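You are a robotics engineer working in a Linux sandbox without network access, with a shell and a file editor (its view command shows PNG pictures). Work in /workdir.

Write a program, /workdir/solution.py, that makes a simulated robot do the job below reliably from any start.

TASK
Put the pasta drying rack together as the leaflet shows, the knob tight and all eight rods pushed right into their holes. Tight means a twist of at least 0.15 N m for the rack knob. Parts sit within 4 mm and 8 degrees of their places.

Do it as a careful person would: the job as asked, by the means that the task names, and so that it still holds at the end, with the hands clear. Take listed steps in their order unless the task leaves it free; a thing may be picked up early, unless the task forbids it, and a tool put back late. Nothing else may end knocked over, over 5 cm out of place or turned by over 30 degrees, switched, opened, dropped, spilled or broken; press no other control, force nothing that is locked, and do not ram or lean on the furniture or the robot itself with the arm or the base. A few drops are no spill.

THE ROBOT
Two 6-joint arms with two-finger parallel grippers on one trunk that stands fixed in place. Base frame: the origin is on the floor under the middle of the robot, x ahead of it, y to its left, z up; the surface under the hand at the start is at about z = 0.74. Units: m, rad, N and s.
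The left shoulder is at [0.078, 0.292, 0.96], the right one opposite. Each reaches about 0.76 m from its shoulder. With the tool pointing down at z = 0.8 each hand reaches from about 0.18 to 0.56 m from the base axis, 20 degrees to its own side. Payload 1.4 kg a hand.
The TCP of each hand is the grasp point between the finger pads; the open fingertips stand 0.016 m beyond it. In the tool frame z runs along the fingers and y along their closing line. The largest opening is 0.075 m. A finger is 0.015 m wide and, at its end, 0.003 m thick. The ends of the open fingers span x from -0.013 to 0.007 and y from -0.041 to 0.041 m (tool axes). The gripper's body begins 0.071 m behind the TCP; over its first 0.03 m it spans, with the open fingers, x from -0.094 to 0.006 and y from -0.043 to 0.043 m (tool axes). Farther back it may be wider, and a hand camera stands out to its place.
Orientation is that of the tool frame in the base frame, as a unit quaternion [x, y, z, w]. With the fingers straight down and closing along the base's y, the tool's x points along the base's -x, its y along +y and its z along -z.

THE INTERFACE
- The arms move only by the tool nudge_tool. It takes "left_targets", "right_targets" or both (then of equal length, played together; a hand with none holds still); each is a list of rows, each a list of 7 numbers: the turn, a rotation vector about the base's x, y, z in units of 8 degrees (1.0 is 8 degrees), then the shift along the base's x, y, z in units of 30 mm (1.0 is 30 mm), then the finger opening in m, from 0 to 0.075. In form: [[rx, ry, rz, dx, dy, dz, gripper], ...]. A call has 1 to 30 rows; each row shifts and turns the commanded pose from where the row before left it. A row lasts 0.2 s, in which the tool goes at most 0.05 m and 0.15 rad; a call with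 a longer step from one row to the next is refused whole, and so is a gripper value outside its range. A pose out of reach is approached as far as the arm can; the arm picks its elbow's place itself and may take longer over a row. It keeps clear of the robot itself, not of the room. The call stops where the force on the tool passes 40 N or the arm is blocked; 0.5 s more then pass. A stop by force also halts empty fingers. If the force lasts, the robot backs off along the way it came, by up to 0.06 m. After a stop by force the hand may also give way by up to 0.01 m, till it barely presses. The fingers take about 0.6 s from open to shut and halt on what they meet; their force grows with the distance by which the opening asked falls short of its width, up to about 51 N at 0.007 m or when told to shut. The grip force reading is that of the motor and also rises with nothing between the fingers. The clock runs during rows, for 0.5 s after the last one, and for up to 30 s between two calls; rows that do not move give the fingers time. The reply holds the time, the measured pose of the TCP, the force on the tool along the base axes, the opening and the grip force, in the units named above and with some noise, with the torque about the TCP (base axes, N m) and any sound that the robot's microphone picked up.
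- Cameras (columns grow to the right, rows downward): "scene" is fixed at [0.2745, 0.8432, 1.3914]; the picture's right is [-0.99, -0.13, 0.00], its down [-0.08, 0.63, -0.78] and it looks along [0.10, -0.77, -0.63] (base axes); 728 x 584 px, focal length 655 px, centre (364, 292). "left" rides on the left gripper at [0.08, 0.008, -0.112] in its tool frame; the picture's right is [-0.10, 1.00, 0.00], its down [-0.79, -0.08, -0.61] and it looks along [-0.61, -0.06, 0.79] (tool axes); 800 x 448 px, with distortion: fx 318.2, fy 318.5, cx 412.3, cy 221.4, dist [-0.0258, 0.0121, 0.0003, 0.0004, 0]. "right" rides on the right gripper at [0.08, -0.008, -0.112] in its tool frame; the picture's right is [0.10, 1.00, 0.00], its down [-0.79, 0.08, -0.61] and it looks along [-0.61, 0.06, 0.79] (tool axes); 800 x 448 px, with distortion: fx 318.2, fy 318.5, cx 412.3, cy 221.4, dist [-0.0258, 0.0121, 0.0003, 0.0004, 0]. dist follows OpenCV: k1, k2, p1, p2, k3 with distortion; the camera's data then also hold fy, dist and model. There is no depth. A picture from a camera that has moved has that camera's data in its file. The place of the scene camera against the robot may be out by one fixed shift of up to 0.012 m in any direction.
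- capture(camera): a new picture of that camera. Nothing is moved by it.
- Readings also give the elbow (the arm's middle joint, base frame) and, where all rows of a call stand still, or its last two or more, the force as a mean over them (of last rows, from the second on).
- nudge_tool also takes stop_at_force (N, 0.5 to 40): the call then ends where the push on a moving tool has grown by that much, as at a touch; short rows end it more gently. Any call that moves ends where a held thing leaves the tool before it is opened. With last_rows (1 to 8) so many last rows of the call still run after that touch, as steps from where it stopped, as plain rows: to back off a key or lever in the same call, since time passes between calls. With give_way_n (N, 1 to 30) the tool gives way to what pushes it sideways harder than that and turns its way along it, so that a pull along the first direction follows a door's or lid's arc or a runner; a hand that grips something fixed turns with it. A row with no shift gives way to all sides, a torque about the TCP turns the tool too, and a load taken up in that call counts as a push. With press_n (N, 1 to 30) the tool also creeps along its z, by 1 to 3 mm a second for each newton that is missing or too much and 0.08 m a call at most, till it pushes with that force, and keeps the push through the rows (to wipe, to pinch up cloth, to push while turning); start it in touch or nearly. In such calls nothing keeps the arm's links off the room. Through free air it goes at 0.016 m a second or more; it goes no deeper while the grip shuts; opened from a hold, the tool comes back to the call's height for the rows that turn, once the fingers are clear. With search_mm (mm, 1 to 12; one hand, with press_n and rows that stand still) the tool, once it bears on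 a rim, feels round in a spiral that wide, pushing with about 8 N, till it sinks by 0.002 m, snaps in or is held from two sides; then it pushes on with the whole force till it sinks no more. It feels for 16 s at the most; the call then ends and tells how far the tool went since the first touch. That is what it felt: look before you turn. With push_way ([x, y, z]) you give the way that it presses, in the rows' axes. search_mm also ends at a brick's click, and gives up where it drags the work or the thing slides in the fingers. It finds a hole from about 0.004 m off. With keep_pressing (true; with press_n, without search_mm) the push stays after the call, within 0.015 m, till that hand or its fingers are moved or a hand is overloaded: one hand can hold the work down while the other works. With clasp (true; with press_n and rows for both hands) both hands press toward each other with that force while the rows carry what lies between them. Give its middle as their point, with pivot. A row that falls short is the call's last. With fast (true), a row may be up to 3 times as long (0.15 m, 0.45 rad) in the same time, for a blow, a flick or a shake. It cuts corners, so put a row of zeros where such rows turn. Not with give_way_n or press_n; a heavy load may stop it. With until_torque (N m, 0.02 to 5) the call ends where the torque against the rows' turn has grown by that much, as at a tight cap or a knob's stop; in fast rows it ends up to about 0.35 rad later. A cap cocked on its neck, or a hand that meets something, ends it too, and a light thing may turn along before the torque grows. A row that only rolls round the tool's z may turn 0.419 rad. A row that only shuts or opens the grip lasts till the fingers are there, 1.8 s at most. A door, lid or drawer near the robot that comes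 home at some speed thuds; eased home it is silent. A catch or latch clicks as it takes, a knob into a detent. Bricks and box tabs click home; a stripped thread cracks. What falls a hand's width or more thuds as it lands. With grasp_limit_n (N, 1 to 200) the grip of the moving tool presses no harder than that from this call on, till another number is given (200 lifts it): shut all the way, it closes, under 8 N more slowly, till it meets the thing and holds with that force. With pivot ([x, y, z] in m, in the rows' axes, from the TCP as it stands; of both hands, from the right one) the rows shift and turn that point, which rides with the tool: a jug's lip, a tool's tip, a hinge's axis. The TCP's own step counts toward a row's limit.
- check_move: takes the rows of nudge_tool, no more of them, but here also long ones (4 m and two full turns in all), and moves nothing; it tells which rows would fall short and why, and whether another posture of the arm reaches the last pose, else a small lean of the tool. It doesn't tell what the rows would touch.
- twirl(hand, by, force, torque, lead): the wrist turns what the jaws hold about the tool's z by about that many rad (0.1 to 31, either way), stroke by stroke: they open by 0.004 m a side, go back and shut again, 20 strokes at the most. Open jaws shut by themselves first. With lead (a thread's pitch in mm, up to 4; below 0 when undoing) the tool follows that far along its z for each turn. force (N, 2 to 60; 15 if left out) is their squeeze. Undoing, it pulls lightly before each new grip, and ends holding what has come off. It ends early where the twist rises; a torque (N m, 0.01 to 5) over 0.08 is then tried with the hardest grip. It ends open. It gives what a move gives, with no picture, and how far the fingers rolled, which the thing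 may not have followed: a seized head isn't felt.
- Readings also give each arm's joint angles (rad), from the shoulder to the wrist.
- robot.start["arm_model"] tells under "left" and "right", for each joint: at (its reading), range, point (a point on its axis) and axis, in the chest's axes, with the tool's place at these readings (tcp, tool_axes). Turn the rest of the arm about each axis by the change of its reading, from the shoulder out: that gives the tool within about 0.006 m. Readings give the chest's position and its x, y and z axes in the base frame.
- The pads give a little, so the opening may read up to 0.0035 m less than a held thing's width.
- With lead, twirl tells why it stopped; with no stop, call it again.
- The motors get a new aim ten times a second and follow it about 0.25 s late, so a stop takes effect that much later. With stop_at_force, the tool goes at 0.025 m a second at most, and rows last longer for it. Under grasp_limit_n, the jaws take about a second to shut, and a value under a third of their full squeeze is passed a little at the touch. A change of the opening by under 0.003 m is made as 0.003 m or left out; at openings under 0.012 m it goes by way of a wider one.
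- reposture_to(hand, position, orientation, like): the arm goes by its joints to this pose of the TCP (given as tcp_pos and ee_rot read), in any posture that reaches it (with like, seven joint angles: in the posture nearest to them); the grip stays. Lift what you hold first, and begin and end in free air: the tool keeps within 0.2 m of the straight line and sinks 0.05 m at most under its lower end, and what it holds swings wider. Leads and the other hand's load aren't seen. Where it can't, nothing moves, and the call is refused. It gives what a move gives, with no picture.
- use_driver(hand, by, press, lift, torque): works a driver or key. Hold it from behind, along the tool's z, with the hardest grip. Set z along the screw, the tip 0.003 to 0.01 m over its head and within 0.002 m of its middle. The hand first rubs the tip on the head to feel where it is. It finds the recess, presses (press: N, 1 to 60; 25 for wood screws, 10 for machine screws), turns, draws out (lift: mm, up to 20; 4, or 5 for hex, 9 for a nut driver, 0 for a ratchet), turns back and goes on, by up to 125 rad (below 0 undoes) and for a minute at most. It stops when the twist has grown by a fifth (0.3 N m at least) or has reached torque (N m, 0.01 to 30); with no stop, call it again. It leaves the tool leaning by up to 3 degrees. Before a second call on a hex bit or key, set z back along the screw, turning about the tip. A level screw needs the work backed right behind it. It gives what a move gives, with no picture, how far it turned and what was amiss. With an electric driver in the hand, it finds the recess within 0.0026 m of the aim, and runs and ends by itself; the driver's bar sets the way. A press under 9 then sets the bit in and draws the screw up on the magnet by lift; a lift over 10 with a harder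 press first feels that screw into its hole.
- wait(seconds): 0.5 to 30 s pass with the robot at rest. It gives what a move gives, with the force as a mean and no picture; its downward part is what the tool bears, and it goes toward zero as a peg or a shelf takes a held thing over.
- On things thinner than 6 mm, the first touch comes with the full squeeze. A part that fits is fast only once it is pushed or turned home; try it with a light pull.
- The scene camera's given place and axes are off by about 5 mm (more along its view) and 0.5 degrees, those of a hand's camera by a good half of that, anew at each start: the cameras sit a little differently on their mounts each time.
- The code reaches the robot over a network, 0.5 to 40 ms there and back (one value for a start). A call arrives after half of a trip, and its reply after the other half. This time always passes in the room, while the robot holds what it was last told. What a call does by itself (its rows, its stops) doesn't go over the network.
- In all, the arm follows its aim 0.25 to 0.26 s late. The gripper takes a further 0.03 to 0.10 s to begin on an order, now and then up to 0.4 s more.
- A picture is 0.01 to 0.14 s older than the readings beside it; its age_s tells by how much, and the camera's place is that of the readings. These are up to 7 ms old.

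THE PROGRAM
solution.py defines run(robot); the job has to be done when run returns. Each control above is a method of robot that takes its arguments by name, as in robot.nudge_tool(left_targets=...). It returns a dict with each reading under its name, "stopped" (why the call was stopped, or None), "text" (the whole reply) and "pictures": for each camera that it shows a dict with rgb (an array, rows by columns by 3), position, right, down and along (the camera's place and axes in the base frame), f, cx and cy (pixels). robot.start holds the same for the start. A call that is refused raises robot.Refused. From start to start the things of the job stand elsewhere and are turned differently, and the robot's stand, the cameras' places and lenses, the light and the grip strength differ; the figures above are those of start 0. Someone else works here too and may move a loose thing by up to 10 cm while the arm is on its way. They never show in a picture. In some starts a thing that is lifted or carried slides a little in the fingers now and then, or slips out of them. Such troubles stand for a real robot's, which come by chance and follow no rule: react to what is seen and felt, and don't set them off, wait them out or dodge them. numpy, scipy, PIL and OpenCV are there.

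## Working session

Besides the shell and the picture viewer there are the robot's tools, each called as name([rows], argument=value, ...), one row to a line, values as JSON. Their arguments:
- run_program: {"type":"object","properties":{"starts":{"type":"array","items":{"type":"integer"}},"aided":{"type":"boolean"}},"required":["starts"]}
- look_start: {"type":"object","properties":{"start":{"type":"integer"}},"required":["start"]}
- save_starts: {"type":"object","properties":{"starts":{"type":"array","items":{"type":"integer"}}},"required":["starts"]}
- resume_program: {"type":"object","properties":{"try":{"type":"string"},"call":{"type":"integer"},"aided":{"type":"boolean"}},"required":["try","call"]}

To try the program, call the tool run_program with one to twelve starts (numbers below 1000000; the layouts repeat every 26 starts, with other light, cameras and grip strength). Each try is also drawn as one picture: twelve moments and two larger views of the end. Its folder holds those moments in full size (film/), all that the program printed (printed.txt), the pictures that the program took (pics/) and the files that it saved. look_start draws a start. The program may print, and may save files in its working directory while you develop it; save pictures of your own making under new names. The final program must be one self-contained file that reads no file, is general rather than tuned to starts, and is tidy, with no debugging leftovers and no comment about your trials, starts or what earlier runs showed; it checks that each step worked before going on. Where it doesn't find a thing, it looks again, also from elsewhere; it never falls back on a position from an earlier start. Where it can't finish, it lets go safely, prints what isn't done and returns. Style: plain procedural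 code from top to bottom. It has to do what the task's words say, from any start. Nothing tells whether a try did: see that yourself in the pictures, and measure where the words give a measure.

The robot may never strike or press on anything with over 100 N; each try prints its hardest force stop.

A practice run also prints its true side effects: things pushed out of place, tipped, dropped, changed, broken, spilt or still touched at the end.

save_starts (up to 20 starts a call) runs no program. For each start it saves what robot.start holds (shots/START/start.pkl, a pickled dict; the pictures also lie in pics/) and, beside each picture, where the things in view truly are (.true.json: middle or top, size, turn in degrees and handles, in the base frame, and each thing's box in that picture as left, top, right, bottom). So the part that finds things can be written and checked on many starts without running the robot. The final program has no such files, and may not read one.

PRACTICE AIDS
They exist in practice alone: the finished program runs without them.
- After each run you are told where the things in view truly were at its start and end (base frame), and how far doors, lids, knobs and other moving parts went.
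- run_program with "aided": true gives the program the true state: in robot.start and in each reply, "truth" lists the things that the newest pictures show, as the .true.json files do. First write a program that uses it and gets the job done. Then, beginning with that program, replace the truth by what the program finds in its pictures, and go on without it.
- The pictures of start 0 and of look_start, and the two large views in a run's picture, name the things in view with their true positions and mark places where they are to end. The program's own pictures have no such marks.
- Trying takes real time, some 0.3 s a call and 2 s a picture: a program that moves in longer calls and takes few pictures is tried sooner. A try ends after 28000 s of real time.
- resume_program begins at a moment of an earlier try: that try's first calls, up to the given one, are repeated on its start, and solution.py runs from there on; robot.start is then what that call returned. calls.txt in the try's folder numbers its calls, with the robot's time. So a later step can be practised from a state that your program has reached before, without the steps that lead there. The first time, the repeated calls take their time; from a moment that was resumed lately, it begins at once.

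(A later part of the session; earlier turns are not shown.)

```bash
        near = [bodies[n] for n, T in poses.items() if n != name and np.linalg.norm(np.cross(T[:3, 3], sight)) < 0.28]
        S = edge_samples(pic, SHAPES[name], poses[name], np.vstack([solids] + near), balls)
        if S["weight"].sum() > 5:
            found[name] = S
    return found


def relative_state(pic, names):
    """The things' poses in the camera's frame, and their own twists for each figure of the filter."""
    C, K = camera_state(pic)
    states = [state(name) for name in names]
    return [inv(C) @ T for T, _ in states], np.vstack([adjoint(inv(T)) @ (J - K) for T, J in states])


def fit_picture(pic, names):
    """Bends the belief until the named things' edges lie on the picture's.

    Returns how well each thing agrees (0 to 1) and the covariance that would follow."""
    saved, P = snapshot(), WORLD["P"]
    change, shrink = np.zeros(SIZE), 1.0
    names = list(view_of(pic, names))
    if not names:
        return {}, P
    count = len(names)
    poses, A = relative_state(pic, names)
    floor = np.concatenate([np.square([6e-4 * max(T[2, 3], 0.15)] * 3 + [0.002] * 3) for T in poses])
    first = A @ P @ A.T
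    own = np.zeros(6 * count)
    for _ in range(9):
        views = view_of(pic, names)
        poses, A = relative_state(pic, names)
        prior = A @ P @ A.T + np.diag(floor)
        start = A @ change + own
        twist = own.copy()
        widest = 0.0
        for i, name in enumerate(names):
            if name in views:
                S, k = views[name], slice(6 * i, 6 * i + 6)
                J = edge_rows(pic, S, poses[i])[1]
                S["spread"] = np.clip(shrink * np.minimum(1.5 * np.sqrt(np.abs(((J @ first[k, k]) * J).sum(1))) + 1, 24), 0.8, None)
                widest = max(widest, S["spread"].max())
                find_edges(pic, SHAPES[name]["colour"], S, int(2 * S["spread"].max() + 2))
        for _ in range(3):
            H, pull = np.zeros((6 * count, 6 * count)), np.zeros(6 * count)
            for i, name in enumerate(names):
                if name in views:
                    S, k = views[name], slice(6 * i, 6 * i + 6)
                    now, S["J"] = edge_rows(pic, S, moved(poses[i], twist[k]))
                    gap, S["trust"] = match_edges(S, now, S["spread"])
                    w = S["trust"] * S["weight"] / S["spread"] ** 2 * np.where(S["rim"], 1, np.minimum(1, 2 / S["spread"]))
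                    H[k, k], pull[k] = S["J"].T @ (S["J"] * w[:, None]), S["J"].T @ (w * gap)
            gain = np.linalg.inv(np.eye(6 * count) + H @ prior)
            force = gain @ (pull + H @ (start + twist - own))
            twist = prior @ force - start + own
        change, own = P @ A.T @ force, floor * force
        restore(saved, change)
        if widest < 0.81:
            break
        shrink *= 0.6
    AP = A @ P
    after = P - AP.T @ gain @ H @ AP
    return {name: agreement(S) for name, S in views.items()}, (after + after.T) / 2


def agreement(S):
    """The share of a thing's edges that were found, with an eye on the direction in which the fewest were."""
    found = np.minimum(1, S["trust"] / np.where(S["rim"], 0.45, 0.3))
    weight = S["weight"] * np.where(S["rim"], 1, 0.5)
    n = S["normal"]
    spare = 1.5 * np.eye(2)
    least = eigh(n.T @ (n * (weight * found)[:, None]) + 0.7 * spare, n.T @ (n * weight[:, None]) + spare, eigvals_only=True)[0]
    return float(np.sqrt(max(least, 0) * (weight @ found) / weight.sum()))


def measure(pic, names, need=0.62):
    """Updates the belief from the things that the picture agrees with, and returns each one's agreement."""
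    saved, scores = snapshot(), {}
    while names:
        now, P = fit_picture(pic, names)
        scores.update(now)
        names = [name for name in now if now[name] >= need]
        if len(names) == len(now):
            WORLD["P"] = P
            break
        restore(saved)
    return scores


def doubt_between(name, other, point):
    """The covariance, in the base's axes, of where a point and the turn of one thing lie against another."""
    J = state(name)[1] - (state(other)[1] if other else 0)
    A = adjoint(pose(-np.asarray(point))) @ J
    return A @ WORLD["P"] @ A.T


# ---------------------------------------------------------------- the robot's body

TRUNK_BOXES = [(pose([0.05, 0, 0.83]), np.array([0.125, 0.44, 0.032])), (pose([-0.03, 0, 1.3]), np.array([0.04, 0.04, 0.5]))]
TRUNK_SOLID = solid([(x, y, z) for x in (-0.075, 0.18) for y in (-0.445, 0.445) for z in (0.79, 0.862)])
FINGER = np.array([(-0.002, 0.002, 0.013, 0.003), (0.003, 0.002, 0.012, 0.003), (0.002, 0.003, 0.003, 0.004), (-0.01, 0.003, 0.002, 0.004),
                   (0.001, 0.005, -0.012, 0.006), (-0.018, 0.005, -0.012, 0.006), (-0.002, 0.009, -0.032, 0.01), (-0.028, 0.009, -0.032, 0.01),
                   (-0.007, 0.015, -0.057, 0.015), (-0.033, 0.015, -0.057, 0.015), (-0.058, 0.015, -0.06, 0.015)])
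FINGER_BALLS = 2 * len(FINGER)
PALM = np.array([(x, y, -0.085, 0.019) for x in (-0.011, -0.044, -0.077) for y in (-0.027, 0, 0.027)]
                + [(-0.044, 0, -0.125, 0.036), (-0.044, 0, -0.166, 0.038), (0.0, 0, -0.125, 0.011), (0.02, 0, -0.122, 0.011),
                   (0.04, 0, -0.12, 0.011), (0.06, 0, -0.118, 0.011), (0.082, 0, -0.115, 0.023)])


def arm_balls(hand, Q, width, extra=np.zeros((0, 4))):
    """Balls that cover the arm, and extra ones in the tool frame, for each row of joint readings: centres and radii."""
    middle = Q[len(Q) // 2]
    Q = Q + true_joints(hand, middle) - middle
    fingers = [FINGER * [1, s, 1, 1] + [0, s * width / 2, 0, 0] for s in (-1, 1)]
    local = np.vstack(fingers + [PALM, extra])
    centres = []
    for q in Q:
        points, axes, T = chain(hand, q)
        bulge = SIDE[hand] * axes[4]
        links = [points[4] + 0.055 * bulge, (points[3] + points[4]) / 2 + 0.04 * bulge, points[3]]
        links += [points[2] + (points[3] - points[2]) * f for f in (0.8, 0.6, 0.4, 0.2, 0)]
        links += [points[1] + (points[2] - points[1]) * f for f in (0.8, 0.6, 0.4)]
        centres.append(np.vstack([apply(T, local[:, :3]), links]))
    radii = np.concatenate([local[:, 3], [0.038, 0.036, 0.042, 0.04, 0.042, 0.045, 0.055, 0.055, 0.048, 0.04, 0.038]])
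    return apply(stand_pose(hand), centres), radii
EOF
cat > src/head.py <<'EOF'
"""Puts the pasta drying rack together as its leaflet shows."""

from functools import lru_cache

import cv2
import numpy as np
from scipy.linalg import eigh
from scipy.spatial import ConvexHull
from scipy.spatial.transform import Rotation

EOF
sed -i '1,4d' src/kin.py; sed -i 's/^def gripper_solids/@lru_cache(maxsize=None)\ndef gripper_solids/' src/shapes.py
cat > src/finding.py <<'EOF'


# ---------------------------------------------------------------- finding things on the table

CELL = 0.002
FIELD_X, FIELD_Y = np.arange(0.16, 0.92, CELL), np.arange(-0.68, 0.68, CELL)
ON_TABLE = np.array([1, 1, 0, 0, 0, 1])
ROD_ON_REST = 0.019


def lying(name):
    """The ways in which a part lies about: height of its middle, its turn, half length and width, and yaw symmetry."""
    if name in (LOWER, UPPER):
        return [(0.014, np.eye(3), 0.118, 0.02, np.pi)]
    if name == POST:
        return [(0.013, ry(np.pi / 2), 0.128, 0.012, 2 * np.pi)]
    if name in (RED, GREEN):
        return [(0.012, np.eye(3), HUB_HALF, HUB_HALF, np.pi / 2)]
    if name == SPACER:
        return [(0.017, np.eye(3), 0.015, 0.015, np.pi / 2)]
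    if name == KNOB:
        return [(0.016, np.eye(3), 0.015, 0.015, 0.0)]
    return [(ROD_ON_REST, ry(np.pi / 2), ROD_HALF, 0.005, np.pi)]


def top_view(pic, colour, height):
    """A colour map laid on a level plane; rows run along the base's x, columns along its y."""
    x, y = np.meshgrid(FIELD_X, FIELD_Y, indexing="ij")
    P = apply(inv(camera_state(pic)[0]), np.dstack([x, y, np.full_like(x, TABLE + height)]))
    uv = project(pic, P)
    return lookup(pic["maps"][colour], uv) * in_frame(pic, P, uv, 1).astype(np.float32)


def likely_places(pic, name, way, count):
    """The places (x, y, yaw) where a patch of the part's colour and size lies."""
    height, _, length, width, period = way
    image = top_view(pic, SHAPES[name]["colour"], height)
    if name in (SPACER, KNOB):
        surround = 0.7 * image + 0.5 * (1 - top_view(pic, "table", height))
    else:
        surround = image
    span = np.arange(-int((length + 0.035) / CELL), int((length + 0.035) / CELL) + 1) * CELL
    x, y = np.meshgrid(span, span, indexing="ij")
    yaws = np.arange(0, min(period, np.pi) - 0.01, min(0.26, 0.8 * width / length + 0.02)) if period else [0.0]
    scores = []
    for yaw in yaws:
        beyond = np.maximum(np.abs(x * np.cos(yaw) + y * np.sin(yaw)) - length, np.abs(y * np.cos(yaw) - x * np.sin(yaw)) - width)
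        inner, outer = (beyond < 0).astype(np.float32), ((beyond > 0.6 * width) & (beyond < 0.6 * width + 0.012)).astype(np.float32)
        scores.append(cv2.filter2D(image, -1, inner / inner.sum()) - cv2.filter2D(surround, -1, outer / outer.sum()))
    best, turn_index = np.max(scores, 0), np.argmax(scores, 0)
    x, y = np.meshgrid(FIELD_X, FIELD_Y, indexing="ij")
    places = []
    while len(places) < count and best.max() > 0.2:
        i, j = np.unravel_index(best.argmax(), best.shape)
        yaw, dx, dy = yaws[turn_index[i, j]], x - FIELD_X[i], y - FIELD_Y[j]
        places.append((FIELD_X[i], FIELD_Y[j], yaw))
        best[(np.abs(dx * np.cos(yaw) + dy * np.sin(yaw)) < length + 0.02) & (np.abs(dy * np.cos(yaw) - dx * np.sin(yaw)) < width + 0.012)] = 0
    return places


def overlaps(name, T):
    """The known parts in whose room a part at T would lie."""
    balls = SHAPES[name]["balls"]
    centres = apply(T, balls[:, :3])
    return [other for other in THINGS if other in SHAPES and other != name
            and (box_distance(centres, part_boxes(other)) < 0.3 * balls[:, 3]).mean() > 0.15]


def try_place(pic, name, T, doubt):
    """Fits one part from a guess, the camera taken as it is believed; returns the agreement and the fitted pose."""
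    P, before = WORLD["P"], THINGS.get(name)
    WORLD["P"] = np.zeros((SIZE, SIZE))
    put(name, T, doubt)
    score = fit_picture(pic, [name])[0].get(name, 0.0)
    T = where(name)
    S = view_of(pic, [name]).get(name)
    whole = outline(SHAPES[name], apply(inv(T), camera_state(pic)[0][:3, 3]))[0]
    WORLD["P"] = P
    del THINGS[name]
    if before:
        THINGS[name] = before
    return (score * min(1.0, len(S["X"]) / len(whole) / 0.55) if S else 0.0), T


def search(pic, names, need=0.7):
    """Looks in one picture for parts whose places are not known, and enters those that it finds."""
    tries = []
    rods = [name for name in names if name in RODS]
    for name in [n for n in names if n not in RODS] + rods[:1]:
        for way in lying(name):
            for x, y, yaw in likely_places(pic, name, way, 12 if name in RODS else 4):
                for flip in (0, np.pi) if way[4] > np.pi else (0,):
                    T = pose([x, y, TABLE + way[0]], rz(yaw + flip) @ way[1])
                    if not overlaps(name, T):
                        score, T = try_place(pic, name, T, [0.006, 0.006, 0.001, 0.005, 0.005, 0.04 + 0.002 / way[2]])
                        T = pose([T[0, 3], T[1, 3], TABLE + way[0]], rz(yaw_of(T[:3, :3] @ way[1].T)) @ way[1])
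                        tries.append((score, name, T, way))
    for score, name, T, way in sorted(tries, key=lambda t: -t[0] + 0.2 * (t[1] in RODS)):
        if name in RODS:
            name = next((rod for rod in rods if rod not in THINGS), name)
        if score >= need and name not in THINGS and not overlaps(name, T):
            put(name, T, [0.008, 0.008, 0.0005 if name in RODS else 1e-4, 0.001, 0.001, 0.08 if way[4] else 0.0])
            WORLD["scores"][name] = score


def yaw_of(R):
    return np.arctan2(R[1, 0] - R[0, 1], R[0, 0] + R[1, 1])


def find_leaflet(pic):
    """The leaflet's card as a box: the leaning rectangle that best covers a patch of paper colour."""
    C = inv(camera_state(pic)[0])
    inner = [(0, y, z) for y in np.linspace(-0.205, 0.205, 9) for z in np.linspace(0.012, 0.29, 6)]
    outer = [(0, y, -0.015) for y in np.linspace(-0.2, 0.2, 15)] + [(0, y, z) for y in (-0.235, 0.235) for z in np.linspace(0.01, 0.15, 4)]
    places = np.array([(x, y, TABLE) for x in np.arange(0.5, 1.0, 0.01) for y in np.arange(-0.35, 0.35, 0.01)])
    best = (0.45, None)
    for yaw in np.radians(np.arange(-36, 37, 3)):
        R = rz(yaw) @ ry(np.pi / 6)
        P = apply(C, places[:, None] + np.array(inner + outer) @ R.T)
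        uv = project(pic, P)
        seen = in_frame(pic, P, uv, 1)
        paper, table = lookup(pic["maps"]["white"], uv), lookup(pic["maps"]["table"], uv)
        score = np.where(seen, paper - table, 0.3)[:, :len(inner)].mean(1) * np.where(seen, table, 0.3)[:, len(inner):].mean(1)
        if score.max() > best[0]:
            best = (score.max(), pose(places[score.argmax()] + R @ [0.05, 0, 0.15], R))
    return best


def part_boxes(name):
    T = where(name)
    return [(T @ pose(box[:3]), box[3:]) for box in SHAPES[name]["boxes"]]


def box_distance(points, boxes):
    """The signed distance from each point to the nearest of the boxes."""
    nearest = np.full(np.shape(points)[:-1], 1.0)
    for T, half in boxes:
        beyond = np.abs((points - T[:3, 3]) @ T[:3, :3]) - half
        nearest = np.minimum(nearest, np.linalg.norm(np.maximum(beyond, 0), axis=-1) + np.minimum(beyond.max(-1), 0))
    return nearest
EOF
cat > src/motion.py <<'EOF'


# ---------------------------------------------------------------- moving

FRICTION = np.array([4.0, 10.0, 7.0, 6.0, 5.0, 5.0]) * 1e-3
OPEN = 0.075


def read_joints(reply, hand):
    """The joint readings, sharpened with the more finely given place of the TCP."""
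    q = np.delete(np.array(reply[hand + "_joint angles"], float), 2)
    points, axes, T = chain(hand, q)
    J = np.cross(axes, T[:3, 3] - points).T
    return q + J.T @ np.linalg.solve(J @ J.T + 0.06 * np.eye(3), reply[hand + "_tcp_pos"] - T[:3, 3])


def begin(robot):
    start = robot.start
    WORLD.update({"robot": robot, "P": np.zeros((SIZE, SIZE)), "table tint": {}, "scores": {}, "fixtures": {}})
    THINGS.clear()
    for hand in SIDE:
        q = read_joints(start, hand)
        ARMS[hand] = {"q": q, "aim": q.copy(), "errors": np.zeros(44), "way": np.zeros(6), "load": np.zeros(6),
                      "friction": FRICTION.copy(), "droop": np.zeros(6), "width": start[hand + "_grip_width"], "opening": OPEN,
                      "mount": inv(forward(hand, q)) @ stated_pose(start["pictures"][hand])}
        WORLD["P"][SLOT[hand], SLOT[hand]] = np.diag(ARM_DOUBT ** 2)
    put("scene", stated_pose(start["pictures"]["scene"]), [0.008] * 3 + [0.008] * 3)
EOF
cat > tmp/lib.py <<'EOF'
import pickle,json,time,sys,types
for f in ('head','kin','shapes','vision','belief','finding','motion'): exec(compile(open(f'/workdir/src/{f}.py').read(),f,'exec'))
np.set_printoptions(precision=3,suppress=True,linewidth=200)
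def true_pose(t):
    y=np.radians(t['yaw'])
    if t['name']=='rack post': R=rz(y)@rx(-np.pi/2)
    elif t['name']=='drying rod': R=rz(y)@ry(np.pi/2)
    else: R=rz(y)
    return pose(t['centre'],R)
def draw(pic,Ss,sc=1):
    im=cv2.resize(pic['rgb'],None,fx=sc,fy=sc,interpolation=cv2.INTER_CUBIC)
    for S in Ss:
        for i,(u,v) in enumerate(S['uv']):
            cv2.circle(im,(int(round(((u+.5)*sc-.5)*4)),int(round(((v+.5)*sc-.5)*4))),3,(0,255,255),-1,cv2.LINE_AA,2)
    return im
def save(f,im): cv2.imwrite('/workdir/tmp/'+f,im[...,::-1])
EOF
cat > tmp/d1.py <<'EOF'
exec(open('/workdir/tmp/lib.py').read())
for s in range(int(sys.argv[1]),int(sys.argv[2])):
    st=pickle.load(open(f'shots/{s}/start.pkl','rb'));begin(types.SimpleNamespace(start=st));t0=time.time()
    pic=develop(st['pictures']['scene'],'scene');search(pic,list(SHAPES));t1=time.time();lf=find_leaflet(pic)
    TR=[t for c in('scene','left','right') for t in json.load(open(f'shots/{s}/pics/000_{c}.true.json'))['things']]
    o=[]
    for n in SHAPES:
        if n not in THINGS:
            if n not in RODS: o.append(n[:8]+' -')
            continue
        e=min(np.linalg.norm(where(n)[:2,3]-t['centre'][:2]) for t in TR if n.startswith(t['name']))
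        if n not in RODS or e>.02: o.append(f"{n[:8]} {WORLD['scores'][n]:.2f}/{e*1000:.0f}"+('!!!' if e>.02 else ''))
    print(s,f'{t1-t0:.1f}s',' '.join(o),'rods',sum(r in THINGS for r in RODS),'leaf %.2f'%lf[0],None if lf[1] is None else (lf[1][:2,3],round(np.degrees(yaw_of(lf[1])))))
EOF
export OMP_NUM_THREADS=1; python3 tmp/d1.py 0 13 > tmp/o1 2>&1 & python3 tmp/d1.py 13 26 > tmp/o2 2>&1; wait; cat tmp/o1 tmp/o2
```

```text
0 6.2s lower fo 0.88/15 upper fo 0.94/13 rack pos 0.79/14 red hub 0.92/18 white sp - green hu 0.95/14 rack kno 0.96/18 rods 8 leaf 0.81 (array([ 0.796, -0.045]), -12)
1 6.0s lower fo - upper fo 0.96/14 rack pos 0.95/14 red hub 0.83/16 white sp - green hu - rack kno 0.96/15 drying r 0.75/203!!! rods 8 leaf 0.81 (array([0.838, 0.016]), 3)
2 5.9s lower fo 0.89/20!!! upper fo 0.90/18 rack pos 0.80/16 red hub 0.90/28!!! white sp - green hu 0.77/24!!! rack kno 0.96/31!!! drying r 0.77/33!!! drying r 0.71/24!!! rods 6 leaf 0.83 (array([ 0.828, -0.016]), -3)
3 5.6s lower fo - upper fo 0.98/9 rack pos - red hub 0.94/10 white sp 0.98/11 green hu 0.93/11 rack kno 0.93/11 rods 4 leaf 0.79 (array([0.888, 0.036]), 3)
4 5.5s lower fo 0.97/15 upper fo 0.96/14 rack pos 0.83/11 red hub 0.77/18 white sp 0.90/18 green hu 0.98/16 rack kno 0.96/17 rods 4 leaf 0.87 (array([ 0.898, -0.126]), -3)
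5 5.1s lower fo 0.90/14 upper fo 0.98/15 rack pos 0.94/18 red hub 0.90/16 white sp 0.94/14 green hu 0.91/13 rack kno 0.84/12 drying r 0.88/22!!! drying r 0.87/22!!! drying r 0.85/20!!! drying r 0.82/21!!! rods 6 leaf 0.92 (array([0.874, 0.021]), 15)
6 5.1s lower fo 0.92/3 upper fo 0.97/6 rack pos 0.96/3 red hub 0.93/8 white sp 0.96/8 green hu 0.94/5 rack kno 0.95/7 rods 4 leaf 0.84 (array([0.878, 0.08 ]), 0)
7 4.8s lower fo 0.96/19 upper fo - rack pos - red hub 0.92/18 white sp 0.96/20!!! green hu 0.97/17 rack kno 0.93/16 drying r 0.73/310!!! rods 5 leaf 0.82 (array([0.848, 0.084]), -3)
8 5.2s lower fo 0.94/14 upper fo 0.95/16 rack pos 0.93/14 red hub 0.88/19 white sp 0.97/16 green hu 0.91/18 rack kno 0.95/21!!! drying r 0.77/330!!! rods 5 leaf 0.82 (array([ 0.898, -0.042]), -6)
9 5.0s lower fo 0.75/10 upper fo 0.91/13 rack pos 0.76/12 red hub 0.94/9 white sp 0.75/7 green hu 0.92/8 rack kno 0.92/8 rods 4 leaf 0.91 (array([ 0.908, -0.068]), 6)
10 5.4s lower fo 0.98/5 upper fo 0.98/4 rack pos 0.95/4 red hub 0.95/5 white sp - green hu 0.93/6 rack kno 0.95/5 rods 8 leaf 0.88 (array([0.896, 0.125]), -12)
11 4.7s lower fo 0.94/30!!! upper fo 0.92/27!!! rack pos 0.90/25!!! red hub 0.90/30!!! white sp 0.80/32!!! green hu 0.96/29!!! rack kno 0.96/35!!! drying r 0.93/26!!! drying r 0.89/24!!! drying r 0.88/24!!! drying r 0.88/23!!! drying r 0.81/41!!! drying r 0.80/285!!! drying r 0.72/162!!! rods 7 leaf 0.84 (array([ 0.808, -0.076]), -3)
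12 4.6s lower fo 0.98/15 upper fo 0.96/14 rack pos 0.96/14 red hub 0.94/16 white sp 0.95/18 green hu - rack kno 0.95/18 drying r 0.79/344!!! drying r 0.79/113!!! rods 6 leaf 0.81 (array([ 0.868, -0.08 ]), 0)
13 7.0s lower fo 0.96/14 upper fo 0.94/12 rack pos 0.92/14 red hub 0.95/12 white sp 0.98/16 green hu 0.94/15 rack kno 0.95/16 rods 8 leaf 0.83 (array([0.938, 0.2  ]), 0)
14 6.4s lower fo 0.88/39!!! upper fo 0.90/34!!! rack pos 0.72/30!!! red hub 0.94/39!!! white sp 0.97/42!!! green hu 0.95/32!!! rack kno 0.95/48!!! drying r 0.92/60!!! drying r 0.89/27!!! drying r 0.89/27!!! drying r 0.87/26!!! drying r 0.87/27!!! drying r 0.86/59!!! drying r 0.82/54!!! rods 7 leaf 0.71 (array([0.848, 0.118]), -6)
15 7.5s lower fo 0.95/9 upper fo 0.95/9 rack pos 0.95/7 red hub 0.96/11 white sp 0.96/10 green hu 0.85/10 rack kno 0.95/12 rods 4 leaf 0.83 (array([0.898, 0.02 ]), 0)
16 6.3s lower fo 0.95/16 upper fo 0.97/16 rack pos 0.91/14 red hub 0.93/20!!! white sp - green hu 0.95/22!!! rack kno 0.70/579!!! drying r 0.84/21!!! rods 6 leaf 0.83 (array([0.868, 0.048]), -6)
17 5.3s lower fo 0.98/189!!! upper fo 0.98/186!!! rack pos 0.92/15 red hub - white sp 0.96/11 green hu 0.97/14 rack kno - rods 7 leaf 0.81 (array([ 0.808, -0.088]), 6)
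18 4.9s lower fo - upper fo - rack pos 0.92/6 red hub 0.92/5 white sp 0.97/6 green hu - rack kno 0.94/6 drying r 0.80/120!!! rods 8 leaf 0.68 (array([ 0.808, -0.09 ]), 0)
19 4.8s lower fo 0.87/14 upper fo - rack pos 0.95/12 red hub 0.91/17 white sp 0.94/16 green hu 0.93/18 rack kno 0.95/14 drying r 0.90/20!!! drying r 0.88/20!!! drying r 0.87/20!!! rods 8 leaf 0.86 (array([0.898, 0.028]), -6)
20 5.2s lower fo 0.95/16 upper fo 0.93/18 rack pos - red hub 0.94/17 white sp 0.96/16 green hu 0.94/15 rack kno 0.95/14 drying r 0.91/21!!! drying r 0.83/128!!! rods 6 leaf 0.82 (array([0.908, 0.   ]), 0)
21 4.7s lower fo - upper fo 0.94/23!!! rack pos 0.93/21!!! red hub - white sp 0.78/20!!! green hu 0.93/27!!! rack kno - drying r 0.81/27!!! drying r 0.79/303!!! rods 6 leaf 0.80 (array([0.898, 0.036]), 3)
22 4.8s lower fo 0.91/24!!! upper fo 0.90/26!!! rack pos - red hub 0.93/26!!! white sp 0.91/28!!! green hu 0.96/27!!! rack kno 0.94/28!!! drying r 0.92/31!!! drying r 0.92/20!!! drying r 0.89/20!!! drying r 0.88/30!!! drying r 0.87/21!!! drying r 0.87/31!!! drying r 0.86/216!!! rods 8 leaf 0.64 (array([ 0.757, -0.031]), 9)
23 4.8s lower fo 0.88/20 upper fo 0.78/16 rack pos - red hub 0.90/17 white sp 0.96/20 green hu 0.92/17 rack kno 0.95/18 rods 4 leaf 0.90 (array([ 0.868, -0.064]), 3)
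24 4.2s lower fo - upper fo - rack pos 0.96/14 red hub 0.91/16 white sp - green hu - rack kno 0.95/17 drying r 0.71/264!!! rods 5 leaf 0.51 (array([ 0.835, -0.016]), 27)
25 4.5s lower fo - upper fo - rack pos 0.91/6 red hub 0.97/9 white sp - green hu - rack kno - rods 4 leaf 0.61 (array([0.818, 0.038]), -6)
```

```bash
cd /workdir && ls -la . src tmp runs && wc -l src/*.py && cat src/head.py src/kin.py
```

```text
.:
total 48
drwxr-xr-x  8 agent agent 4096 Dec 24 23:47 .
drwxr-xr-x 22 root  root  4096 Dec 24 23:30 ..
-rw-r--r--  1 agent agent  548 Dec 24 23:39 mont.py
drwxr-xr-x  2 agent agent 4096 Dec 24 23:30 pics
drwxr-xr-x  5 agent agent 4096 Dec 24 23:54 runs
drwxr-xr-x 28 agent agent 4096 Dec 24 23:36 shots
-rw-r--r--  1 agent agent 7750 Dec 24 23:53 solution.py
drwxr-xr-x  2 agent agent 4096 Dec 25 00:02 src
drwxr-xr-x  3 agent agent 4096 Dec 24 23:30 start0
drwxr-xr-x  2 agent agent 4096 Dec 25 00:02 tmp

runs:
total 20
drwxr-xr-x 5 agent agent 4096 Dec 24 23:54 .
drwxr-xr-x 8 agent agent 4096 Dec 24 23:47 ..
drwxr-xr-x 4 agent agent 4096 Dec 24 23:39 003_start0
drwxr-xr-x 4 agent agent 4096 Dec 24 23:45 004_start0
drwxr-xr-x 4 agent agent 4096 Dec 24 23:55 005_start0

src:
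total 88
drwxr-xr-x 2 agent agent  4096 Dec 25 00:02 .
drwxr-xr-x 8 agent agent  4096 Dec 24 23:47 ..
-rw-r--r-- 1 agent agent 15104 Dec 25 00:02 belief.py
-rw-r--r-- 1 agent agent  2442 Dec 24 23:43 dev0.py
-rw-r--r-- 1 agent agent  1809 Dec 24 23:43 e1.py
-rw-r--r-- 1 agent agent  1603 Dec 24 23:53 e2.py
-rw-r--r-- 1 agent agent  6802 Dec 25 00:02 finding.py
-rw-r--r-- 1 agent agent   241 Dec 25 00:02 head.py
-rw-r--r-- 1 agent agent  3629 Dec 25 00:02 kin.py
-rw-r--r-- 1 agent agent  1240 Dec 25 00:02 motion.py
-rw-r--r-- 1 agent agent  7149 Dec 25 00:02 shapes.py
-rw-r--r-- 1 agent agent  7009 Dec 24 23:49 shapes_dev.py
-rw-r--r-- 1 agent agent  6638 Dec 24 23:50 vis_dev.py
-rw-r--r-- 1 agent agent  7208 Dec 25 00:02 vision.py

tmp:
total 886004
drwxr-xr-x 2 agent agent      4096 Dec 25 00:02 .
drwxr-xr-x 8 agent agent      4096 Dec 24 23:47 ..
-rw-r--r-- 1 agent agent    829638 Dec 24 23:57 a.png
-rw-r--r-- 1 agent agent      1093 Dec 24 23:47 col.py
-rw-r--r-- 1 agent agent       947 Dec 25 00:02 d1.py
-rw-r--r-- 1 agent agent      2369 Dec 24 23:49 f1.py
-rw-r--r-- 1 agent agent      2926 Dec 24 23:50 f2.py
-rw-r--r-- 1 agent agent      2068 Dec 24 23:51 f3.py
-rw-r--r-- 1 agent agent      1425 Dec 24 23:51 f4.py
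-rw-r--r-- 1 agent agent 451654808 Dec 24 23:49 fit1.pkl
-rw-r--r-- 1 agent agent 439108849 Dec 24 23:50 fit2.pkl
-rw-r--r-- 1 agent agent      2119 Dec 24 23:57 g1.py
-rw-r--r-- 1 agent agent      1466 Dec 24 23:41 k0.py
-rw-r--r-- 1 agent agent       724 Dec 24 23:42 k1.py
-rw-r--r-- 1 agent agent       778 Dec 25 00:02 lib.py
-rw-r--r-- 1 agent agent   5276305 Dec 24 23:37 m0.png
-rw-r--r-- 1 agent agent   5256630 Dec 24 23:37 m1.png
-rw-r--r-- 1 agent agent   5062308 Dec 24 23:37 m2.png
-rw-r--r-- 1 agent agent      2546 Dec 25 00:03 o1
-rw-r--r-- 1 agent agent      2638 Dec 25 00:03 o2
  348 src/belief.py
   45 src/dev0.py
   40 src/e1.py
   33 src/e2.py
  140 src/finding.py
   10 src/head.py
  119 src/kin.py
   27 src/motion.py
  157 src/shapes.py
  153 src/shapes_dev.py
  138 src/vis_dev.py
  139 src/vision.py
 1349 total
"""Puts the pasta drying rack together as its leaflet shows."""

from functools import lru_cache

import cv2
import numpy as np
from scipy.linalg import eigh
from scipy.spatial import ConvexHull
from scipy.spatial.transform import Rotation

# ---------------------------------------------------------------- geometry

UP = np.array([0.0, 0.0, 1.0])
SIDE = {"left": 1.0, "right": -1.0}
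OTHER = {"left": "right", "right": "left"}


def unit(v):
    v = np.asarray(v, float)
    return v / max(np.linalg.norm(v), 1e-12)


def turn(vec):
    return cv2.Rodrigues(np.asarray(vec, float))[0]


def turn_vector(R):
    return Rotation.from_matrix(R[:3, :3]).as_rotvec()


def rx(a):
    c, s = np.cos(a), np.sin(a)
    return np.array([[1, 0, 0], [0, c, -s], [0, s, c]])


def ry(a):
    c, s = np.cos(a), np.sin(a)
    return np.array([[c, 0, s], [0, 1, 0], [-s, 0, c]])


def rz(a):
    c, s = np.cos(a), np.sin(a)
    return np.array([[c, -s, 0], [s, c, 0], [0, 0, 1]])


def pose(p=(0, 0, 0), R=None):
    T = np.eye(4)
    T[:3, 3] = p
    if R is not None:
        T[:3, :3] = R
    return T


def inv(T):
    return pose(-T[:3, :3].T @ T[:3, 3], T[:3, :3].T)


def apply(T, points):
    return np.asarray(points, float) @ T[:3, :3].T + T[:3, 3]


def shifted(T, d):
    return pose(T[:3, 3] + d, T[:3, :3])


def wrap(a, period=2 * np.pi):
    return (a + period / 2) % period - period / 2


def tool_axes(heading, lean, roll=0.0):
    """Fingers leaning from straight down towards the heading, closing level."""
    return rz(heading) @ ry(-lean) @ np.diag([-1.0, 1.0, -1.0]) @ rz(roll)


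# ---------------------------------------------------------------- the arms

LOW = np.array([-2.583, -1.535, 0.035, -1.535, 0.035, -2.059])
HIGH = np.array([3.019, 2.059, 3.054, 1.535, 3.106, 2.059])
UPPER_ARM, FOREARM, WRIST, HAND, HAND_OFFSET = 0.264, np.array([0.245, 0.06]), 0.074, 0.1663, 0.044
FLANGE = np.array([[0.0, 0, 1], [0, 1, 0], [-1, 0, 0]])


def arm_base(hand):
    return np.array([0.06, 0.3 * SIDE[hand], 0.96])


def chain(hand, q):
    """Points and axes of the six joints, and the tool's pose."""
    s = SIDE[hand]
    R = rz(-s * q[0])
    points, axes = [arm_base(hand)], [-s * UP]
    points.append(points[0] + 0.02 * R[:, 0])
    axes += [R[:, 1]] * 3
    R = R @ ry(q[1])
    points.append(points[1] + UPPER_ARM * R[:, 2])
    R = R @ ry(q[2] - np.pi / 2)
    points.append(points[2] + FOREARM[0] * R[:, 0] + FOREARM[1] * R[:, 2])
    R = R @ ry(q[3])
    points.append(points[3] + WRIST * R[:, 0])
    axes.append(s * R[:, 2])
    R = R @ rz(s * (q[4] - np.pi / 2))
    points.append(points[4])
    axes.append(-s * R[:, 0])
    R = R @ rx(-s * q[5]) @ FLANGE
    return np.array(points), np.array(axes), pose(points[4] + HAND * R[:, 2] + HAND_OFFSET * R[:, 0], R)


def forward(hand, q):
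    return chain(hand, q)[2]


def solve_arm(hand, T):
    """Joint angles for a tool pose and the room (rad) left to the nearest limit; below 0: out of reach."""
    s = SIDE[hand]
    w = T[:3, 3] - HAND * T[:3, 2] - HAND_OFFSET * T[:3, 0] - arm_base(hand)
    bearing = np.arctan2(w[1], w[0])
    M = rz(-bearing) @ T[:3, :3] @ FLANGE.T
    pitch = np.arctan2(-M[2, 0], M[0, 0])
    yaw = np.arcsin(np.clip(M[1, 0], -1, 1))
    roll = np.arctan2(-M[1, 2], M[1, 1])
    r = np.hypot(w[0], w[1]) - 0.02 - WRIST * np.cos(pitch)
    z = w[2] + WRIST * np.sin(pitch)
    fore = np.linalg.norm(FOREARM)
    c = (r * r + z * z - UPPER_ARM ** 2 - fore ** 2) / (2 * UPPER_ARM * fore)
    bend = np.arccos(np.clip(c, -1, 1))
    shoulder = np.arctan2(r, z) - np.arctan2(fore * np.sin(bend), UPPER_ARM + fore * np.cos(bend))
    elbow = bend + np.arctan2(FOREARM[1], FOREARM[0])
    q = np.array([-s * bearing, shoulder, elbow, wrap(pitch - shoulder - elbow + np.pi / 2), np.pi / 2 + s * yaw, -s * roll])
    return q, min((q - LOW).min(), (HIGH - q).min(), 3 * (1 - c))
```

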